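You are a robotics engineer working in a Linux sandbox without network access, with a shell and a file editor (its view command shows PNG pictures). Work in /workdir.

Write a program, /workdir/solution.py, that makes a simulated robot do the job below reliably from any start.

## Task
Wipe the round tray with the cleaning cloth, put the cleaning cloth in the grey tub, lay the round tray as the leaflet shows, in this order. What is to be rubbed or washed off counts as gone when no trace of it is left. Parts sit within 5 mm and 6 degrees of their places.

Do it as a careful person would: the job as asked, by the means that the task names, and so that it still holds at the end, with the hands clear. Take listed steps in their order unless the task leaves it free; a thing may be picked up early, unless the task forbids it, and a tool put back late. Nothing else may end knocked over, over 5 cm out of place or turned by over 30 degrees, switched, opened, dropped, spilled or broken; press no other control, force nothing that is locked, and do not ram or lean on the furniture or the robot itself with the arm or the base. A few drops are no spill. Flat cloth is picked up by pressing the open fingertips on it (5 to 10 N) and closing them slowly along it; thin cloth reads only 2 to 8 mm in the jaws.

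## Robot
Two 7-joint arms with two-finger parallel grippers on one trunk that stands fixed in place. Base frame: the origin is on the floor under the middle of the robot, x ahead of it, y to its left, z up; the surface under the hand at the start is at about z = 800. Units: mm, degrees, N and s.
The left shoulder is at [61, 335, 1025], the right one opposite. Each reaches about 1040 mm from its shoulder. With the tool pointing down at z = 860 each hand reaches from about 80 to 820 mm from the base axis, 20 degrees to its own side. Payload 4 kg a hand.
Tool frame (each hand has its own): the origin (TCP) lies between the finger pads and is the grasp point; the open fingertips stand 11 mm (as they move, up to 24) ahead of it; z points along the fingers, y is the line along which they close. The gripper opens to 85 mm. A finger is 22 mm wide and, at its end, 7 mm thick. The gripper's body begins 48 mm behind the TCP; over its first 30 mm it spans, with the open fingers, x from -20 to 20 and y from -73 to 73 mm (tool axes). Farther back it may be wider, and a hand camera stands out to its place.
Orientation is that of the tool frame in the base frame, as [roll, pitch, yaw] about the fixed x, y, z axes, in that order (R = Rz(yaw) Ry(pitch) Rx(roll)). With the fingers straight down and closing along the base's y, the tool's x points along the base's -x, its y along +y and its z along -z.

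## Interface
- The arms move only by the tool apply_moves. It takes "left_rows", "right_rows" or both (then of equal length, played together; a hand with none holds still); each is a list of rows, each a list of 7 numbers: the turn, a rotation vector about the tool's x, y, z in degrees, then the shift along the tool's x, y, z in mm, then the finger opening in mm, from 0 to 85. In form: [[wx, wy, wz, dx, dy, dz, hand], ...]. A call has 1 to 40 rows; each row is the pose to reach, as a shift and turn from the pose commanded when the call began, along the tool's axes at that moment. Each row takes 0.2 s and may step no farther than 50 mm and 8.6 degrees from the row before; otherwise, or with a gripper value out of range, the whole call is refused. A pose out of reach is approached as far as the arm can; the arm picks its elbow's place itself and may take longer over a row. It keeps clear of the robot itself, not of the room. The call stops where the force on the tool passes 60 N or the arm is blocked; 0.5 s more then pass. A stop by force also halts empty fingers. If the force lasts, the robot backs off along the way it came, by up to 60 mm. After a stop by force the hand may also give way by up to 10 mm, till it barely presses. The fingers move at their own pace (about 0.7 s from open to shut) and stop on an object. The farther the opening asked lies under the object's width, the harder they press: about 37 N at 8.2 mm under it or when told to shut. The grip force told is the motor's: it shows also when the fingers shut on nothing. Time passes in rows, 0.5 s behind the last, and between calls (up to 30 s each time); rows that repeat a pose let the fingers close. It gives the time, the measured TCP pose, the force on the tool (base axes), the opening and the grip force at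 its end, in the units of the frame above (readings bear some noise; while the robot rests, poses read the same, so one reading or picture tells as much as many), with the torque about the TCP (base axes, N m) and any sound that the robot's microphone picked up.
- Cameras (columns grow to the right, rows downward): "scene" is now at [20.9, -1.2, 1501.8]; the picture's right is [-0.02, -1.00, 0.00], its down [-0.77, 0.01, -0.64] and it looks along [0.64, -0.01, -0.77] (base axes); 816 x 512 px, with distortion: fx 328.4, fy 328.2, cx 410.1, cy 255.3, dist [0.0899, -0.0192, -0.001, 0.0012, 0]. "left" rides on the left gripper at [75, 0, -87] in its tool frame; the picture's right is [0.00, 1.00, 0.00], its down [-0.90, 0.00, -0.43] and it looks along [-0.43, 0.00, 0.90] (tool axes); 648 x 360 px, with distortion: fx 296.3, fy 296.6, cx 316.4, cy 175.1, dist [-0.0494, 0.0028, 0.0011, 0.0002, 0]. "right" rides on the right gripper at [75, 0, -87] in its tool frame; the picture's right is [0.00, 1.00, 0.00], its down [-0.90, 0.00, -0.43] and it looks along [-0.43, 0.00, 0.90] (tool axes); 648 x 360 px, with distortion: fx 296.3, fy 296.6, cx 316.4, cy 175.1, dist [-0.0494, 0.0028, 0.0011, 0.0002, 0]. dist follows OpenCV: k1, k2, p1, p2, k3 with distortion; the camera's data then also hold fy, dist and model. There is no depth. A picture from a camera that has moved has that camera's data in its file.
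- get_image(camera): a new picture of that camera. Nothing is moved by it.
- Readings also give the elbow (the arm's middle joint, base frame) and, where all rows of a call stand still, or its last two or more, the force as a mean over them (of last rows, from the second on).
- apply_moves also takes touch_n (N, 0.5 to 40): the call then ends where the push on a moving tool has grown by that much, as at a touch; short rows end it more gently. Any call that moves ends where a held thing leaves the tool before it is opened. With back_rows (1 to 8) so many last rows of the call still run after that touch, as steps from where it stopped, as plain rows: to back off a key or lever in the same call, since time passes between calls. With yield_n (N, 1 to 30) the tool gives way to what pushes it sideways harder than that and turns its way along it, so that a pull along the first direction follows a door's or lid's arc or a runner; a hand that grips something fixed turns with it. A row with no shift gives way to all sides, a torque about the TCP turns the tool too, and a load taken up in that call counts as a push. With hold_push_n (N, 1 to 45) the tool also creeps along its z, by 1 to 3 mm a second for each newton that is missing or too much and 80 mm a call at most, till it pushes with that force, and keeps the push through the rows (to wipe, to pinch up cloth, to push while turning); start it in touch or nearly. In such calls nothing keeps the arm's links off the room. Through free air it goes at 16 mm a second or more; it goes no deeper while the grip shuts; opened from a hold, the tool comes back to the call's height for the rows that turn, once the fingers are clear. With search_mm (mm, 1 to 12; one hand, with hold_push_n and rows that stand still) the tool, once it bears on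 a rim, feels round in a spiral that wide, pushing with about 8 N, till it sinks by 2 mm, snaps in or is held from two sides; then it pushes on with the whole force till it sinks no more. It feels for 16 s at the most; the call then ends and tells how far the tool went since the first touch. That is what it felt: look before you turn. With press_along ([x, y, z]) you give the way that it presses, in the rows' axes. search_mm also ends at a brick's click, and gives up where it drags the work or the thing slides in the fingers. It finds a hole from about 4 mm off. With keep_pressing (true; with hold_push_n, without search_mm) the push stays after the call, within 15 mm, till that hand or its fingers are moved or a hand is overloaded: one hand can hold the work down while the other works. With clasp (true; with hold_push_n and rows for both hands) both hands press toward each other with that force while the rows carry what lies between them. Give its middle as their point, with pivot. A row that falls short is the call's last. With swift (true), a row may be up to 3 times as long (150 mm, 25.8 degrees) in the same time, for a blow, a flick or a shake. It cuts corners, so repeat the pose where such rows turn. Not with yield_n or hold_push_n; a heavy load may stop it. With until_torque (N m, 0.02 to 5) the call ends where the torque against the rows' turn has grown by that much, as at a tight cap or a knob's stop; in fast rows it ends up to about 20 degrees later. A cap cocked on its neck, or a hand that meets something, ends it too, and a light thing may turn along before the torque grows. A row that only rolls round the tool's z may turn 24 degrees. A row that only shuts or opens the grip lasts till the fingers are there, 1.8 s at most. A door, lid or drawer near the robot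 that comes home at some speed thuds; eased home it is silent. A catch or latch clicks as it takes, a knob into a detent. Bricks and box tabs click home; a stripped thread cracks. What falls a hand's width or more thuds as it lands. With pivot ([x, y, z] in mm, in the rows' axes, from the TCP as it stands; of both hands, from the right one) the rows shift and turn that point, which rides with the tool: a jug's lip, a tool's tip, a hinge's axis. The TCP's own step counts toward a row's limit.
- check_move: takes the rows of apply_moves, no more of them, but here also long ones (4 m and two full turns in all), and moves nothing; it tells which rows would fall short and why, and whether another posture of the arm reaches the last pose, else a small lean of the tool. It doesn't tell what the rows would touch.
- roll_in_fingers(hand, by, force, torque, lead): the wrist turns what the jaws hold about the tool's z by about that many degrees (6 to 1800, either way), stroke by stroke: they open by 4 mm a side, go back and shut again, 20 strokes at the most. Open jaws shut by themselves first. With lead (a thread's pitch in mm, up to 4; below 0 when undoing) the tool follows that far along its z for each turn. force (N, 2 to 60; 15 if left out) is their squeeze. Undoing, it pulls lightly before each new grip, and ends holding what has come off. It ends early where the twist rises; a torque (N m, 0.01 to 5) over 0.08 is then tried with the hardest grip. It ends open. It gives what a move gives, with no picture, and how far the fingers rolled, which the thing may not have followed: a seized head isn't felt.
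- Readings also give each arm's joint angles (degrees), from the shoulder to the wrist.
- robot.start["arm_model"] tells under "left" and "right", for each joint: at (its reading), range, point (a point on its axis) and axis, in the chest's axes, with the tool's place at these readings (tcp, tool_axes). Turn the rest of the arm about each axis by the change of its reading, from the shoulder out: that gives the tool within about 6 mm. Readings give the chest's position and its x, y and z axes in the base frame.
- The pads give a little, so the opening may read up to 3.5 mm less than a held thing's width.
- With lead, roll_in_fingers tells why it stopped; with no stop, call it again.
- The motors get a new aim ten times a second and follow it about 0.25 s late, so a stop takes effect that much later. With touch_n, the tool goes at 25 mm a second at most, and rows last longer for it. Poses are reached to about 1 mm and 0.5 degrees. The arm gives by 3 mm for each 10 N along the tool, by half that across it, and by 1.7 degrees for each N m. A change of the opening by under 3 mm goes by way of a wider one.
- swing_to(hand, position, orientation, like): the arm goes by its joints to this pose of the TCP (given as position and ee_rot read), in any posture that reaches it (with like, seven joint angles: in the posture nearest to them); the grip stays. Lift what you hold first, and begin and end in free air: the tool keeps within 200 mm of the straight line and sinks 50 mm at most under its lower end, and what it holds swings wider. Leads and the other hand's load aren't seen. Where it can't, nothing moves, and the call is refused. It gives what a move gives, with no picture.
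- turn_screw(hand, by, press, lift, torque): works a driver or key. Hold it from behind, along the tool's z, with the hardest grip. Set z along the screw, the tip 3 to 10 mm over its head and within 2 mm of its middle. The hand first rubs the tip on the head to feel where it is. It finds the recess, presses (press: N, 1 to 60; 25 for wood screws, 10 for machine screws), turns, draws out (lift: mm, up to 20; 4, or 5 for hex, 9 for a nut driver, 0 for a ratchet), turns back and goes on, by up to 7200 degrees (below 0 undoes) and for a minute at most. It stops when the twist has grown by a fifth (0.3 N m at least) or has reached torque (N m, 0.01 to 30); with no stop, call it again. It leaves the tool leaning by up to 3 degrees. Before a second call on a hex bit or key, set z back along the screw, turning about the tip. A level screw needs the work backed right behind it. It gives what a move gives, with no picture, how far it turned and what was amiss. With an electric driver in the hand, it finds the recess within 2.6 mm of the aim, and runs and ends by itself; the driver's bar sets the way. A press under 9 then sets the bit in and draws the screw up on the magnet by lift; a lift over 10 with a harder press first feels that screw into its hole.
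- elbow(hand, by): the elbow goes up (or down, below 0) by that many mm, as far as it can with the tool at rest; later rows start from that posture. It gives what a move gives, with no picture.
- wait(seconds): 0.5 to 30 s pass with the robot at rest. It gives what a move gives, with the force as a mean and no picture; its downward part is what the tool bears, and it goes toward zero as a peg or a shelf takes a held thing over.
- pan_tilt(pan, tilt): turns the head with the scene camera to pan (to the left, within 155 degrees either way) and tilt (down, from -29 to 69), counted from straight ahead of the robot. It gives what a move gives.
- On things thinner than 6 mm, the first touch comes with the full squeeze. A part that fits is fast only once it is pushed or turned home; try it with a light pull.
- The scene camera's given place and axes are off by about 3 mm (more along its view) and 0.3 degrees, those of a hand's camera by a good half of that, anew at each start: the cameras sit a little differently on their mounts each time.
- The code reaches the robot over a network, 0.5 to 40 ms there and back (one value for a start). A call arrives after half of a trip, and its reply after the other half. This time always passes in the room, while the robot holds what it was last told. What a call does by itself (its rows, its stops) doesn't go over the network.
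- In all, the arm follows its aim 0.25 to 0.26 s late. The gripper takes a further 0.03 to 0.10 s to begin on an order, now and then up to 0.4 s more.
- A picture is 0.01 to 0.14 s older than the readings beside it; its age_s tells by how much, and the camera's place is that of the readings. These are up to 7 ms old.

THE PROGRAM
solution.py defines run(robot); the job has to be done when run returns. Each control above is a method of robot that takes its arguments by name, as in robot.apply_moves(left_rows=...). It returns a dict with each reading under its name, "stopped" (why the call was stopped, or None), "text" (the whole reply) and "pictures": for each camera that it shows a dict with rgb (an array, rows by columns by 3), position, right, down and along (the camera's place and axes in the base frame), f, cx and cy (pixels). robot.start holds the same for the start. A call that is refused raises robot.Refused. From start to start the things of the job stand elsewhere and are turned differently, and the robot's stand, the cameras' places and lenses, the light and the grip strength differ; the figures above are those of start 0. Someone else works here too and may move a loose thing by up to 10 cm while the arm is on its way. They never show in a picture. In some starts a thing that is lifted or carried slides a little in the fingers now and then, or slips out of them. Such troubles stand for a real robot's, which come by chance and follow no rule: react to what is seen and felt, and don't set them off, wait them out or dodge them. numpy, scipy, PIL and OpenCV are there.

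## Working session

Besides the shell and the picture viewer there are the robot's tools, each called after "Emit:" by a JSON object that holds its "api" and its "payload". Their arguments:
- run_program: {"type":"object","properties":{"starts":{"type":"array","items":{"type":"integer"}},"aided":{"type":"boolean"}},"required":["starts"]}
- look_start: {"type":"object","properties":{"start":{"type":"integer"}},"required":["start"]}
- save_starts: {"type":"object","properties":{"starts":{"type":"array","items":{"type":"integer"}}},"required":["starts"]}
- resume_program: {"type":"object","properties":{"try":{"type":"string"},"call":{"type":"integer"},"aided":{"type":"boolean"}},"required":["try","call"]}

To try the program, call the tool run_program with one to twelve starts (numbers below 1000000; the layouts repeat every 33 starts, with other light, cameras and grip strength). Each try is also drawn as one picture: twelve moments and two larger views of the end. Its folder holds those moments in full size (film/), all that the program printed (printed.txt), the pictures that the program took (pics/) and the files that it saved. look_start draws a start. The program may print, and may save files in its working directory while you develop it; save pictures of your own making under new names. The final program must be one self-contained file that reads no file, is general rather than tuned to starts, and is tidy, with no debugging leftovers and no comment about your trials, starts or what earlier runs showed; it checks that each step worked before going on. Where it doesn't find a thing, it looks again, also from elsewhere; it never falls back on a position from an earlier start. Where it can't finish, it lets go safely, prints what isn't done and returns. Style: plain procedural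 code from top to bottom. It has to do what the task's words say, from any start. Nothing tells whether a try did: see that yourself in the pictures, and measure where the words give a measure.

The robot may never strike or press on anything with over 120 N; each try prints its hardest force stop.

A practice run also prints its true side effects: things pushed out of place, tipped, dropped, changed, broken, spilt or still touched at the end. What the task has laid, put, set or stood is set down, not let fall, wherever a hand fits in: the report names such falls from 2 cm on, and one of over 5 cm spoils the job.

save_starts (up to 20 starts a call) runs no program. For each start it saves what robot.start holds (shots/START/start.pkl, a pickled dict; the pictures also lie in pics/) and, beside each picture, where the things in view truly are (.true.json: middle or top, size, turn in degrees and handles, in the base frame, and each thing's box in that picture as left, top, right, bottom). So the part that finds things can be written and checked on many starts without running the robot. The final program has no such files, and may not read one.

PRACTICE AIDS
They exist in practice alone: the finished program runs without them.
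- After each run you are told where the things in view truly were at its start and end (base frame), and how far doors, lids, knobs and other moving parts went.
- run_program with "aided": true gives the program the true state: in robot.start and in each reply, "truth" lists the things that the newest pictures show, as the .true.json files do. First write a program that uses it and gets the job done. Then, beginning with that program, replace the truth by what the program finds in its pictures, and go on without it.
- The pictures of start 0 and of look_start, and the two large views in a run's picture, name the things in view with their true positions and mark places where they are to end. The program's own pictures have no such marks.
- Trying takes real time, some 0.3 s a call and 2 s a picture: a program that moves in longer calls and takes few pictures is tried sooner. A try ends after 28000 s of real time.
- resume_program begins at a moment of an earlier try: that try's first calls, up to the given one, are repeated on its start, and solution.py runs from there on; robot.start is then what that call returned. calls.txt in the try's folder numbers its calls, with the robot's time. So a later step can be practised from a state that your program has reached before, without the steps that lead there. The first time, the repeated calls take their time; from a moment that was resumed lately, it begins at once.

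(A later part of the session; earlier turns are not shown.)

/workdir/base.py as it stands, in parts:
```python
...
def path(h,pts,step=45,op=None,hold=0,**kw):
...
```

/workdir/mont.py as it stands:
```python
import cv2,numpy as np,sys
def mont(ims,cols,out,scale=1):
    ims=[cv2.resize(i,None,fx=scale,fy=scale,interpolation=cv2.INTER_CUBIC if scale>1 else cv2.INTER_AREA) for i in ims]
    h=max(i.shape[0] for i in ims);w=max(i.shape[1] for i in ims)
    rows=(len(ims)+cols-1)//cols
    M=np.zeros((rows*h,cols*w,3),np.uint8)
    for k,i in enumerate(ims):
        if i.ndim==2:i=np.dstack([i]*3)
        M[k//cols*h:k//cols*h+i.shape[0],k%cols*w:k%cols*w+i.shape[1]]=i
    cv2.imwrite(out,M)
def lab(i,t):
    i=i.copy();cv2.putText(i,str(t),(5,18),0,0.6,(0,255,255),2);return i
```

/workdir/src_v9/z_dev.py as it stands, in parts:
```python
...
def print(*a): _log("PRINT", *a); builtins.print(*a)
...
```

```bash
cd /workdir; cat meas.py; cat endm.py; cat ev.py; for d in runs/029_*; do echo "$d: [$(cat $d/printed.txt)]"; done; python ev.py 029
```

```text
import numpy as np,sys
# start: tray | coaster beaker coaster beaker dish soap jar lid
G={'c':[(50,46),(50,-46)],'d':[(-50,40)],'j':[(-50,-55)]}
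for l in sys.stdin:
    v=np.array(l.split(),float);P=v[3:].reshape(8,2)-v[1:3]
    e=[min(np.hypot(*(p-g)) for g in G[k]) for p,k in zip(P,'ccccddjj')]
    print(int(v[0]),np.round(e,1),'max %.1f'%max(e))
import sys,glob,cv2,numpy as np
from mont import *
ims=[]
for d in sorted(glob.glob(f'runs/{sys.argv[1]}_*')):
    F=sorted(glob.glob(d+'/pics/*right.png'),key=lambda f:int(f.split('/')[-1].split('_')[0]))
    im=cv2.imread(F[-1])[:,124:524];ims.append(lab(np.clip((im/255)**0.7*280,0,255).astype(np.uint8),d.split('start')[1]))
mont(ims,4,'v/m.png',1)
import sys,glob,json,numpy as np,os
for d in sorted(glob.glob(f'runs/{sys.argv[1]}_*')):
    F=sorted(glob.glob(d+'/pics/*.json'),key=lambda f:int(f.split('/')[-1].split('_')[0]))
    o=[]
    for f in F[3:]:
        c=json.load(open(f));n=os.path.basename(f)[:-5];z=c['position'][2]
        if 'scene' in f: o.append('S'+n.split('_')[0])
        elif abs(z-1090)<4: o.append(f"F{n}({c['position'][0]:.0f},{c['position'][1]:.0f})")
    print(d,len(F),*o)
runs/029_start695: []
runs/029_start699: []
runs/029_start700: []
runs/029_start701: []
runs/029_start703: []
runs/029_start705: []
runs/029_start706: []
runs/029_start707: []
runs/029_start713: []
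runs/029_start714: []
runs/029_start719: []
runs/029_start725: []
runs/029_start695 77 S007 S013 F215_right(621,-205) F217_right(590,-276) F219_right(564,-152)
runs/029_start699 87 S007 S013 F246_right(672,-251) F248_right(637,-318) F250_right(621,-191) F252_right(674,-249) F254_right(636,-319) F256_right(618,-194) F281_right(671,-251) F284_right(637,-318) F286_right(622,-193)
runs/029_start700 69 S007 S013 F210_right(625,-209) F212_right(589,-278) F214_right(566,-154)
runs/029_start701 76 S007 S013 F234_right(621,-204) F237_right(591,-276) F239_right(563,-153)
runs/029_start703 72 S007 S013 F211_right(621,-254) F215_right(567,-195)
runs/029_start705 94 S007 S013 S027 F167_right(428,-24) S181 F262_right(623,-205) F264_right(592,-276) F266_right(564,-154)
runs/029_start706 80 S007 S013 F225_right(669,-255) F227_right(634,-318) F229_right(614,-195) F235_right(612,-193) F252_right(634,-322) F255_right(619,-192)
runs/029_start707 107 S007 S013 F104_right(518,135) F147_left(440,298) F320_right(498,223) F355_right(623,-157) F357_right(599,-231) F359_right(562,-110)
runs/029_start713 96 S007 S013 F183_right(327,230) S197 F228_right(431,155) F256_right(346,165) F311_right(621,-204) F313_right(592,-272)
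runs/029_start714 88 S007 S013 S027 F246_right(671,-298) F249_right(628,-361) F251_right(620,-237)
runs/029_start719 80 S007 S013 S198 F226_right(522,-55) F257_right(622,-206) F261_right(565,-155)
runs/029_start725 85 S007 S013 F170_right(324,112) S184 F267_right(622,-158) F270_right(599,-231) F272_right(560,-110)
```

```bash
cd /workdir; python meas.py <<'E'
700 692 -145 743 -98 743 -99 743 -192 744 -192 643 -104 643 -104 643 -200 642 -201
701 692 -145 743 -191 743 -98 742 -98 743 -190 642 -105 642 -105 642 -201 642 -200
703 692 -195 743 -240 743 -149 743 -148 743 -240 642 -154 643 -154 640 -249 641 -248
705 692 -145 742 -191 742 -191 742 -99 742 -99 642 -105 642 -104 642 -200 641 -199
706 742 -195 793 -241 793 -241 791 -148 792 -148 692 -154 691 -155 692 -248 693 -249
707 692 -95 743 -141 742 -48 742 -49 744 -141 642 -55 643 -57 642 -150 643 -150
713 692 -145 742 -97 741 -98 744 -190 745 -190 642 -103 644 -103 642 -199 643 -198
719 692 -145 743 -100 742 -191 741 -192 741 -99 644 -106 643 -105 643 -200 642 -199
725 692 -95 743 -48 744 -49 742 -141 743 -141 643 -54 643 -53 643 -151 643 -151
695 692 -145 742 -192 743 -193 741 -101 742 -100 642 -107 642 -107 642 -200 641 -199
699 742 -195 792 -241 793 -241 792 -148 792 -148 693 -155 693 -154 691 -248 692 -249
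714 742 -245 792 -290 791 -288 790 -199 792 -198 692 -205 691 -204 691 -299 691 -298
E
python endm.py 029; cat ev2.py; ls runs/029_start707 runs/029_start707/film; head -30 runs/029_start707/calls.txt
```

```text
700 [1.4 1.  1.4 2.2 1.4 1.4 1.  1. ] max 2.2
701 [1.  1.4 1.  1.4 0.  0.  1.  0. ] max 1.4
703 [1.4 1.  1.4 1.4 1.  1.4 2.2 2.2] max 2.2
705 [0.  0.  0.  0.  0.  1.  0.  1.4] max 1.4
706 [1.  1.  1.4 1.  1.  1.  2.  1.4] max 2.0
707 [1.  1.  0.  2.  0.  2.2 0.  1. ] max 2.2
713 [2.  1.4 2.2 3.2 2.  2.8 1.  2.2] max 3.2
719 [1.4 0.  1.4 1.  2.2 1.  1.  1. ] max 2.2
725 [1.4 2.  0.  1.  1.4 2.2 1.4 1.4] max 2.2
695 [1.  2.2 2.2 1.  2.  2.  0.  1.4] max 2.2
699 [0.  1.  1.  1.  1.  1.4 2.2 1. ] max 2.2
714 [1.  3.2 2.  1.  0.  1.4 1.4 2.2] max 3.2
import sys,glob,json,numpy as np,os,cv2
from mont import *
ims=[];run=sys.argv[1];b,a=int(sys.argv[2]),int(sys.argv[3])
for x in sys.argv[4:]:
    s,n=x.split(':')
    F=sorted(glob.glob(f'runs/{run}_start{s}/pics/*.png'),key=lambda f:int(f.split('/')[-1].split('_')[0]))
    N=[int(os.path.basename(f).split('_')[0]) for f in F];i=N.index(int(n))
    for k in range(i-b,i+a+1):
        c=json.load(open(F[k][:-3]+'json'));im=cv2.imread(F[k])
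        im=im[100:460,230:630] if 'scene' in F[k] else im[:,124:524]
        ims.append(lab(np.clip((im/255)**0.75*280,0,255).astype(np.uint8),f"{s} {N[k]} {np.round(c['position']).astype(int)}"))
mont(ims,a+b+1,'v/m.png',float(os.environ.get('S',0.8)))
runs/029_start707:
calls.txt
film
film.png
pics
printed.txt
solution.py

runs/029_start707/film:
00_0s.png
01_24s.png
02_51s.png
03_88s.png
04_122s.png
05_157s.png
06_200s.png
07_252s.png
08_315s.png
09_438s.png
10_545s.png
11_645s.png
1 2.2 s apply_moves
2 8.5 s swing_to
3 9.7 s apply_moves
4 18.1 s swing_to
5 18.1 s get_image
6 21.5 s apply_moves
7 21.5 s get_image
8 23.6 s apply_moves
9 26.0 s swing_to
10 26.0 s get_image
11 26.7 s apply_moves
12 27.9 s swing_to
13 27.9 s get_image
14 29.4 s apply_moves
15 34.2 s swing_to
16 34.2 s get_image
17 43.5 s apply_moves
18 43.5 s get_image
19 46.1 s apply_moves
20 46.1 s get_image
21 48.0 s apply_moves
22 48.0 s get_image
23 50.7 s apply_moves
24 50.7 s get_image
25 54.7 s apply_moves
26 54.7 s get_image
27 56.5 s apply_moves
28 59.8 s apply_moves
29 62.7 s apply_moves
30 68.2 s apply_moves
```

View /workdir/v/m.png

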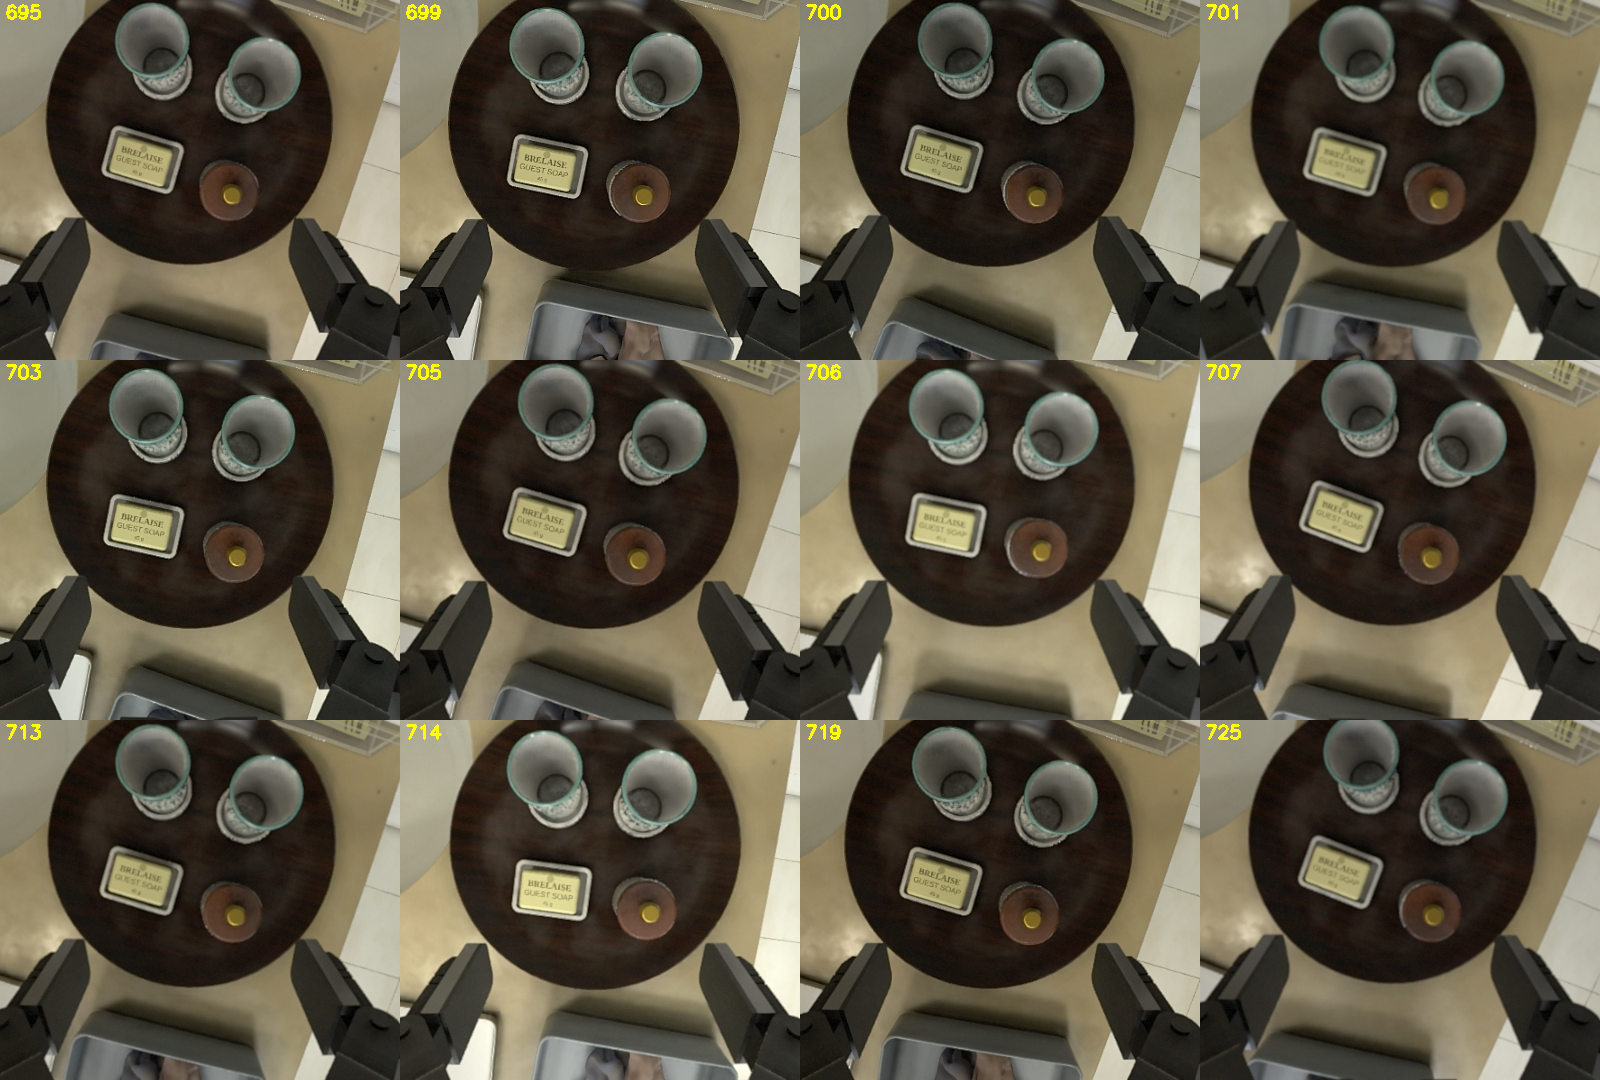

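View /workdir/runs/029_start707/film.png

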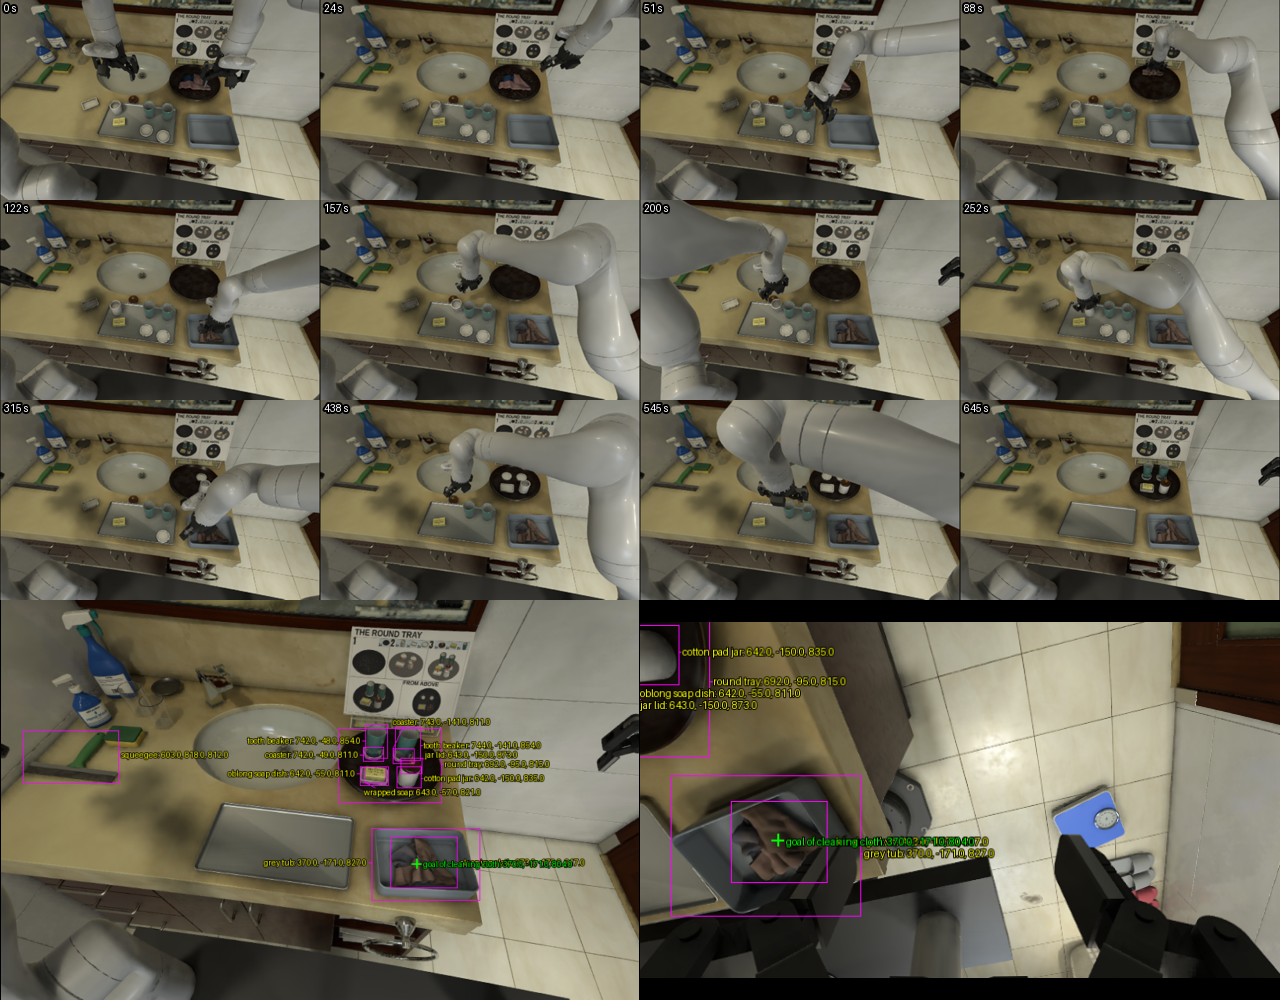

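```bash
cd /workdir; S=0.7 python ev2.py 029 3 2 705:167 713:183 725:170 719:198 707:104; cp v/m.png v/m1.png; S=0.7 python ev2.py 029 3 2 707:147 707:320 699:252 699:281 706:252; cp v/m.png v/m2.png
```

```text
(no output)
```

View /workdir/v/m1.png

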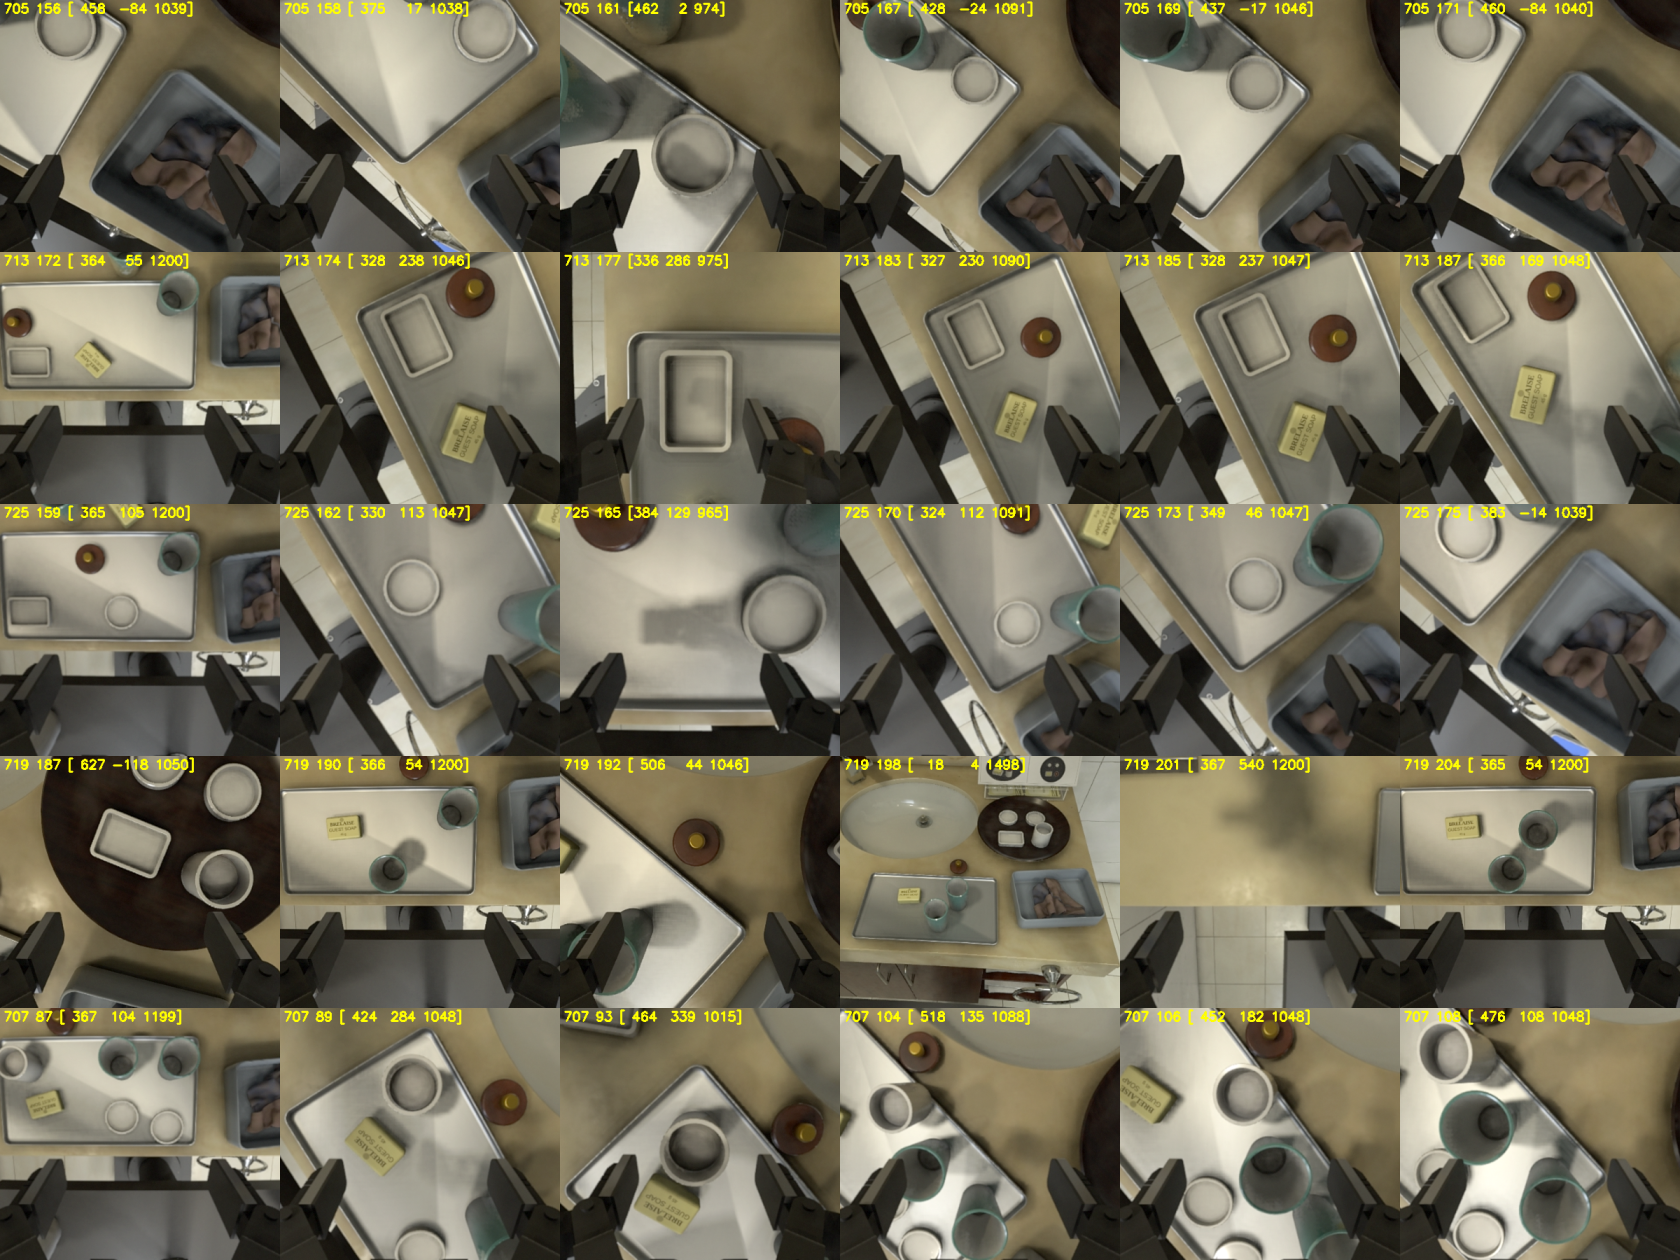

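View /workdir/v/m2.png

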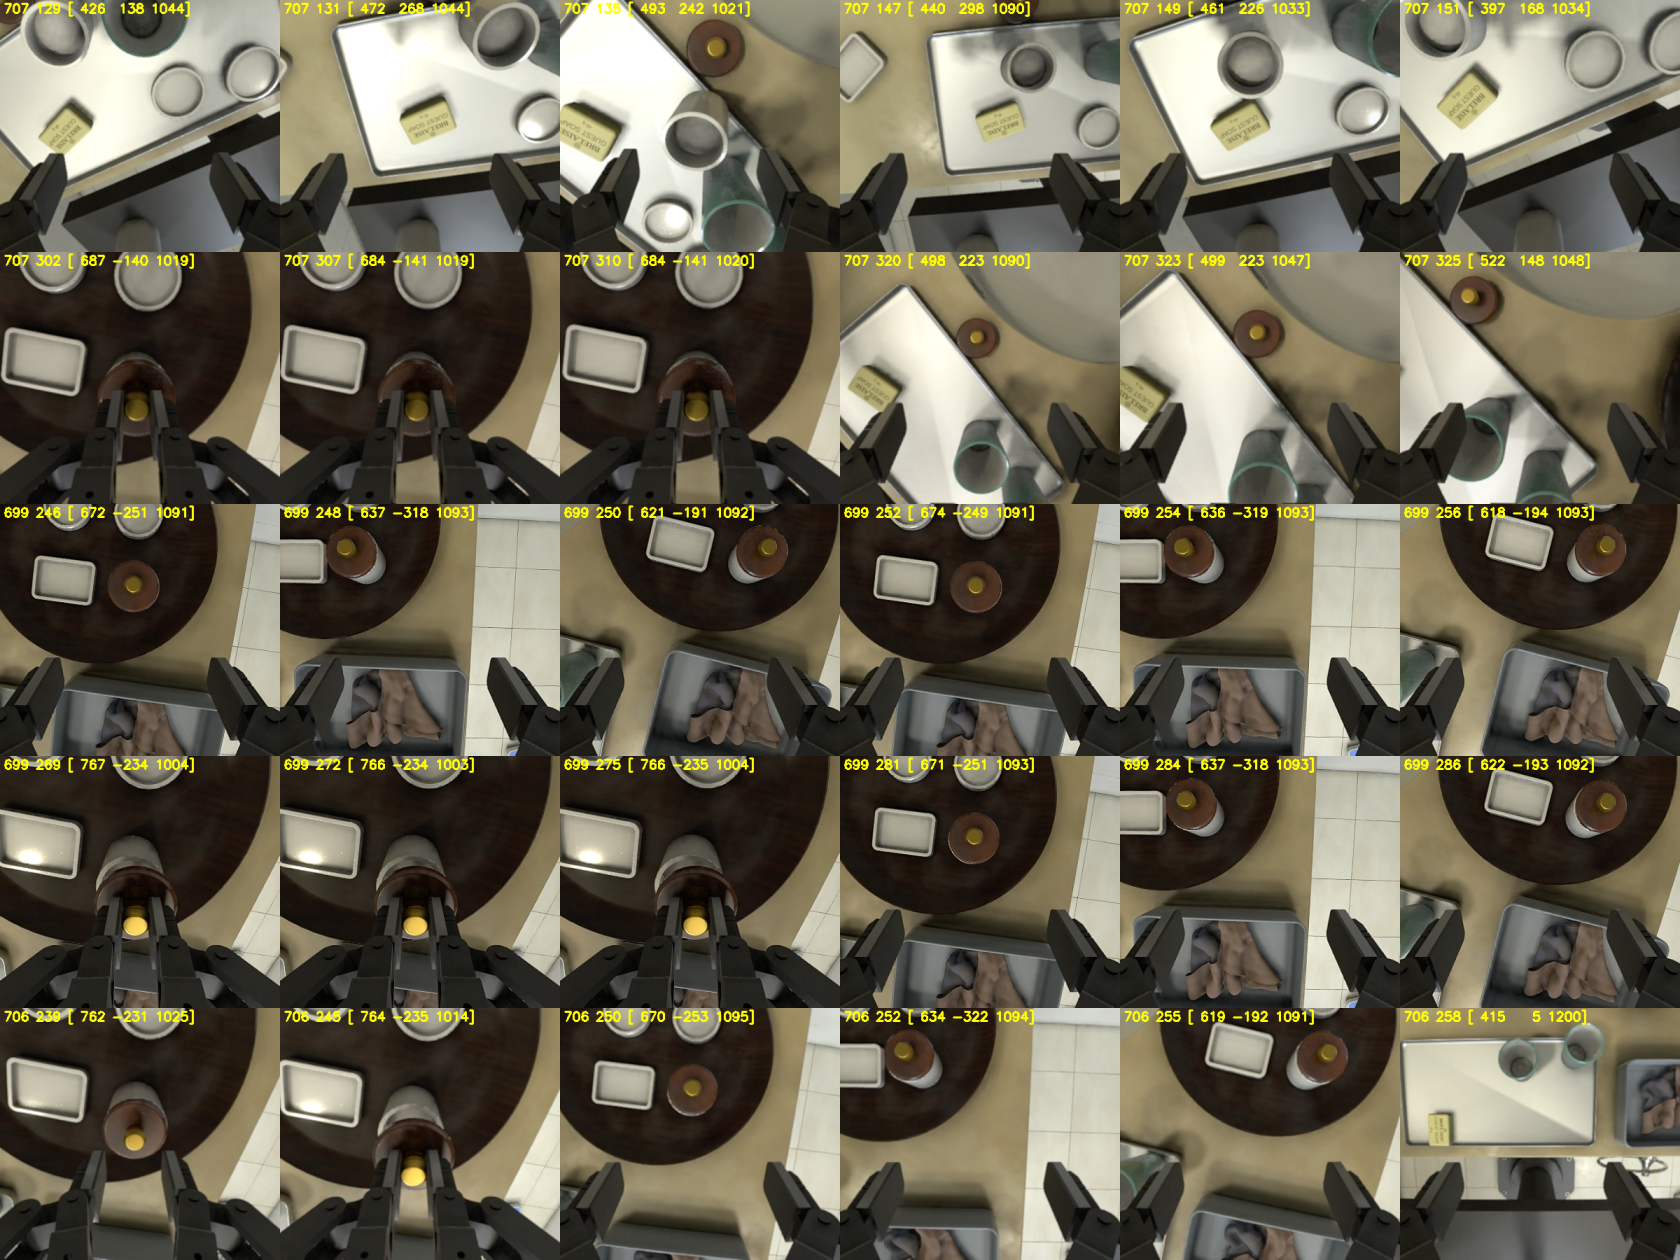

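```bash
cd /workdir; sed -n '93,104p;135,147p;296,320p' runs/029_start707/calls.txt; echo; sed -n '150,168p' runs/029_start705/calls.txt; S=1.0 python ev2.py 029 1 2 707:104 707:147 705:161; cmp solution.py runs/029_start707/solution.py && echo same file; grep -n "open(\|print(\|truth\|import" solution.py
```

```text
93 174.5 s apply_moves
94 176.7 s swing_to
95 180.0 s apply_moves
96 180.0 s get_image
97 182.9 s apply_moves
98 182.9 s get_image
99 184.8 s apply_moves
100 184.8 s get_image
101 187.6 s apply_moves
102 187.6 s get_image
103 190.9 s apply_moves
104 190.9 s get_image
135 238.4 s get_image
136 241.7 s apply_moves
137 241.7 s get_image
138 244.4 s apply_moves
139 246.2 s apply_moves
140 246.2 s get_image
141 247.8 s apply_moves
142 250.0 s apply_moves
143 251.5 s apply_moves
144 252.4 s apply_moves
145 255.9 s apply_moves
146 259.0 s apply_moves
147 259.1 s get_image
296 506.1 s get_image
297 507.6 s apply_moves
298 507.6 s get_image
299 512.5 s apply_moves
300 515.4 s apply_moves
301 515.4 s get_image
302 516.7 s apply_moves
303 518.2 s apply_moves
304 519.5 s apply_moves
305 520.4 s apply_moves
306 524.1 s apply_moves
307 527.2 s apply_moves
308 527.2 s get_image
309 528.0 s apply_moves
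310 531.0 s apply_moves
311 532.5 s apply_moves
312 533.6 s apply_moves
313 534.9 s apply_moves
314 534.9 s get_image
315 536.1 s apply_moves
316 536.2 s get_image
317 537.6 s apply_moves
318 537.6 s get_image
319 542.0 s apply_moves
320 545.2 s swing_to

150 274.0 s swing_to
151 274.0 s get_image
152 274.8 s apply_moves
153 276.0 s swing_to
154 276.0 s get_image
155 278.1 s apply_moves
156 282.1 s swing_to
157 282.1 s get_image
158 284.7 s apply_moves
159 284.7 s get_image
160 294.6 s apply_moves
161 298.3 s swing_to
162 298.3 s get_image
163 301.0 s apply_moves
164 301.0 s get_image
165 302.2 s apply_moves
166 302.2 s get_image
167 303.6 s apply_moves
168 303.6 s get_image
same file
2:from itertools import product
4:import cv2
5:import numpy as np
6:from scipy import fft
7:from scipy.ndimage import map_coordinates
8:from scipy.sparse import csgraph, csr_matrix
9:from scipy.spatial import cKDTree
10:from scipy.spatial.transform import Rotation
876:def read_print(soap, view):
1199:        read_print(part, view)
1403:        print(f"Not done: {'; '.join(left) or 'take the hands clear'} ({trouble}).")
1407:            print(f"The hands are not clear ({trouble}).")
```

View /workdir/v/m.png

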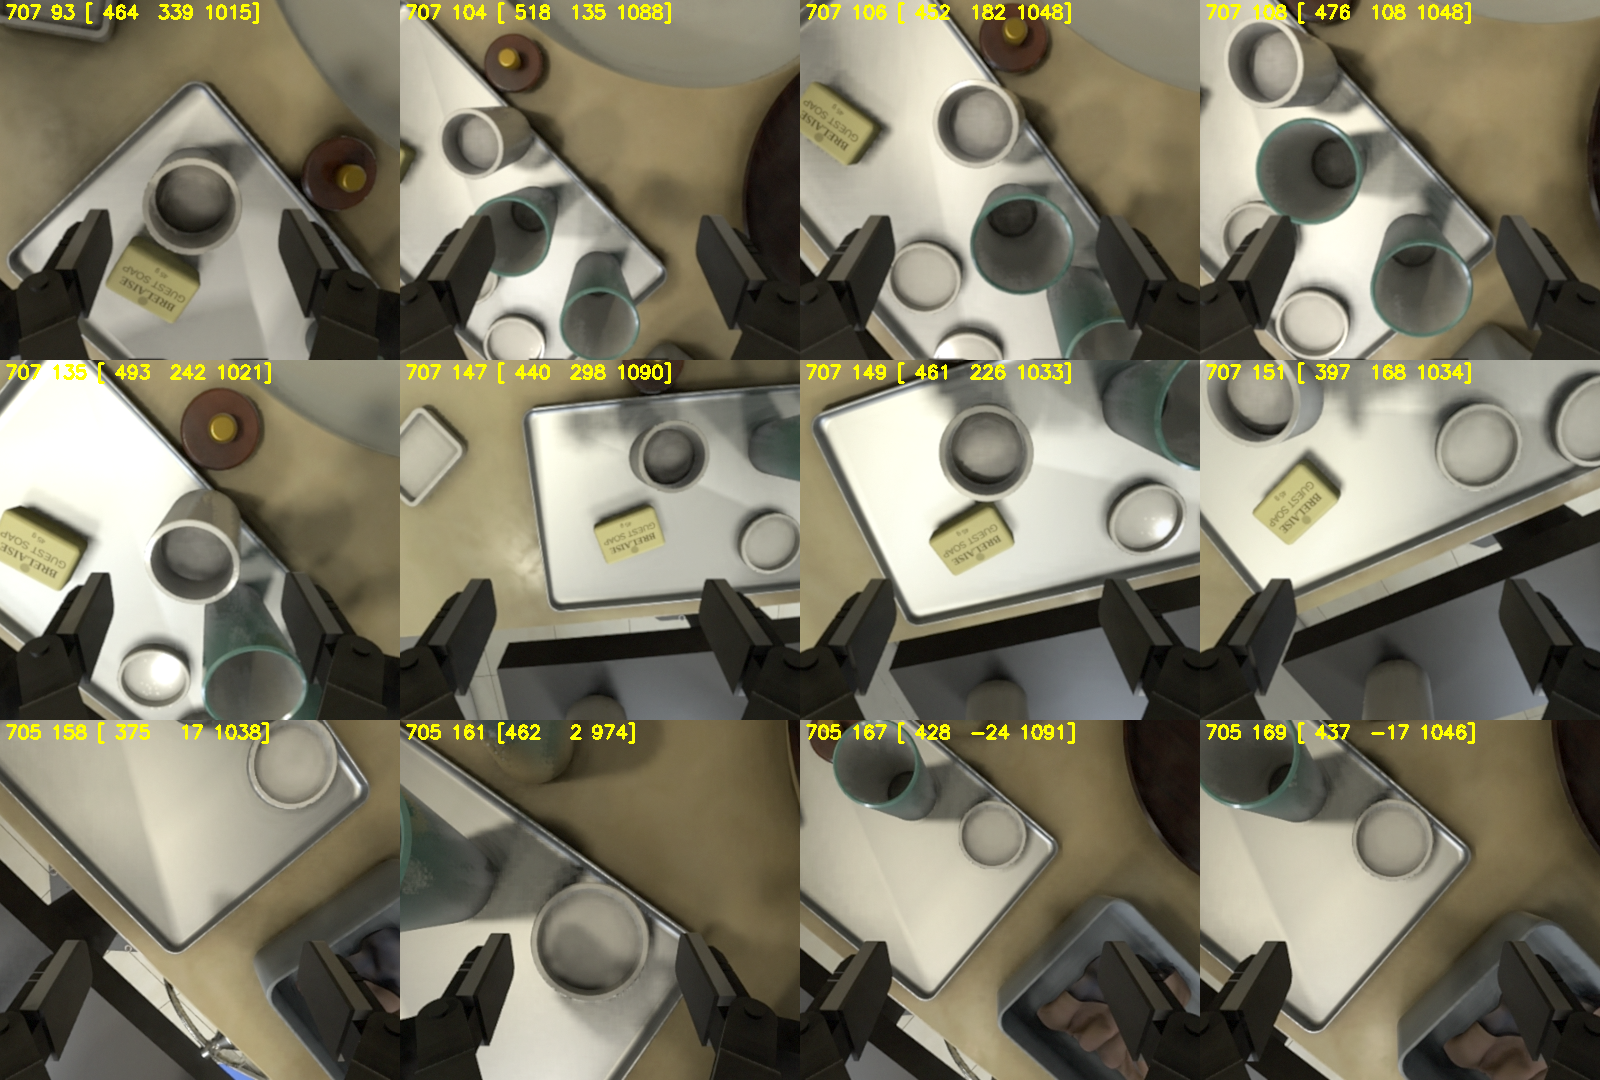

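```bash
cd /workdir; python - <<'E'
import glob,os
for s,spans in ((707,[(93,104),(135,147),(299,320)]),(705,[(161,167)])):
    d=f'runs/029_start{s}'
    C=[l.split() for l in open(d+'/calls.txt')]
    G=[i for i,c in enumerate(C) if c[3]=='get_image']
    N=sorted(int(os.path.basename(f).split('_')[0]) for f in glob.glob(d+'/pics/*.png'))[3:]
    print(s,len(G),len(N))
    for a,b in spans:
        a=max(n for n in N if n<=a)
        i,j=G[N.index(a)],G[N.index(b)]
        print(' pics',a,b,[(C[k][0],C[k][3][:5],round(float(C[k][1])-float(C[k-1][1]),1)) for k in range(i,j+1)])
E
```

```text
707 104 104
 pics 93 104 [('74', 'get_i', 0.0), ('75', 'apply', 1.7), ('76', 'apply', 2.2), ('77', 'apply', 0.7), ('78', 'apply', 1.3), ('79', 'apply', 0.9), ('80', 'apply', 3.1), ('81', 'apply', 1.5), ('82', 'apply', 1.1), ('83', 'apply', 1.2), ('84', 'get_i', 0.0)]
 pics 135 147 [('111', 'get_i', 0.0), ('112', 'apply', 1.7), ('113', 'apply', 2.5), ('114', 'apply', 0.7), ('115', 'apply', 0.8), ('116', 'apply', 1.3), ('117', 'apply', 0.9), ('118', 'apply', 2.7), ('119', 'apply', 1.5), ('120', 'apply', 1.1), ('121', 'apply', 1.1), ('122', 'get_i', 0.0)]
 pics 298 320 [('260', 'get_i', 0.0), ('261', 'apply', 0.9), ('262', 'apply', 2.6), ('263', 'apply', 1.0), ('264', 'get_i', 0.0), ('265', 'apply', 0.8), ('266', 'apply', 1.9), ('267', 'apply', 1.0), ('268', 'get_i', 0.0), ('269', 'apply', 2.0), ('270', 'apply', 1.1), ('271', 'get_i', 0.0), ('272', 'apply', 2.1), ('273', 'apply', 0.9), ('274', 'apply', 3.8), ('275', 'apply', 2.9), ('276', 'apply', 2.8), ('277', 'apply', 1.5), ('278', 'apply', 1.1), ('279', 'apply', 1.0), ('280', 'apply', 1.9), ('281', 'get_i', 0.0)]
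705 91 91
 pics 161 167 [('133', 'get_i', 0.0), ('134', 'apply', 1.3), ('135', 'apply', 1.1), ('136', 'apply', 0.7), ('137', 'apply', 1.1), ('138', 'get_i', 0.0)]
```

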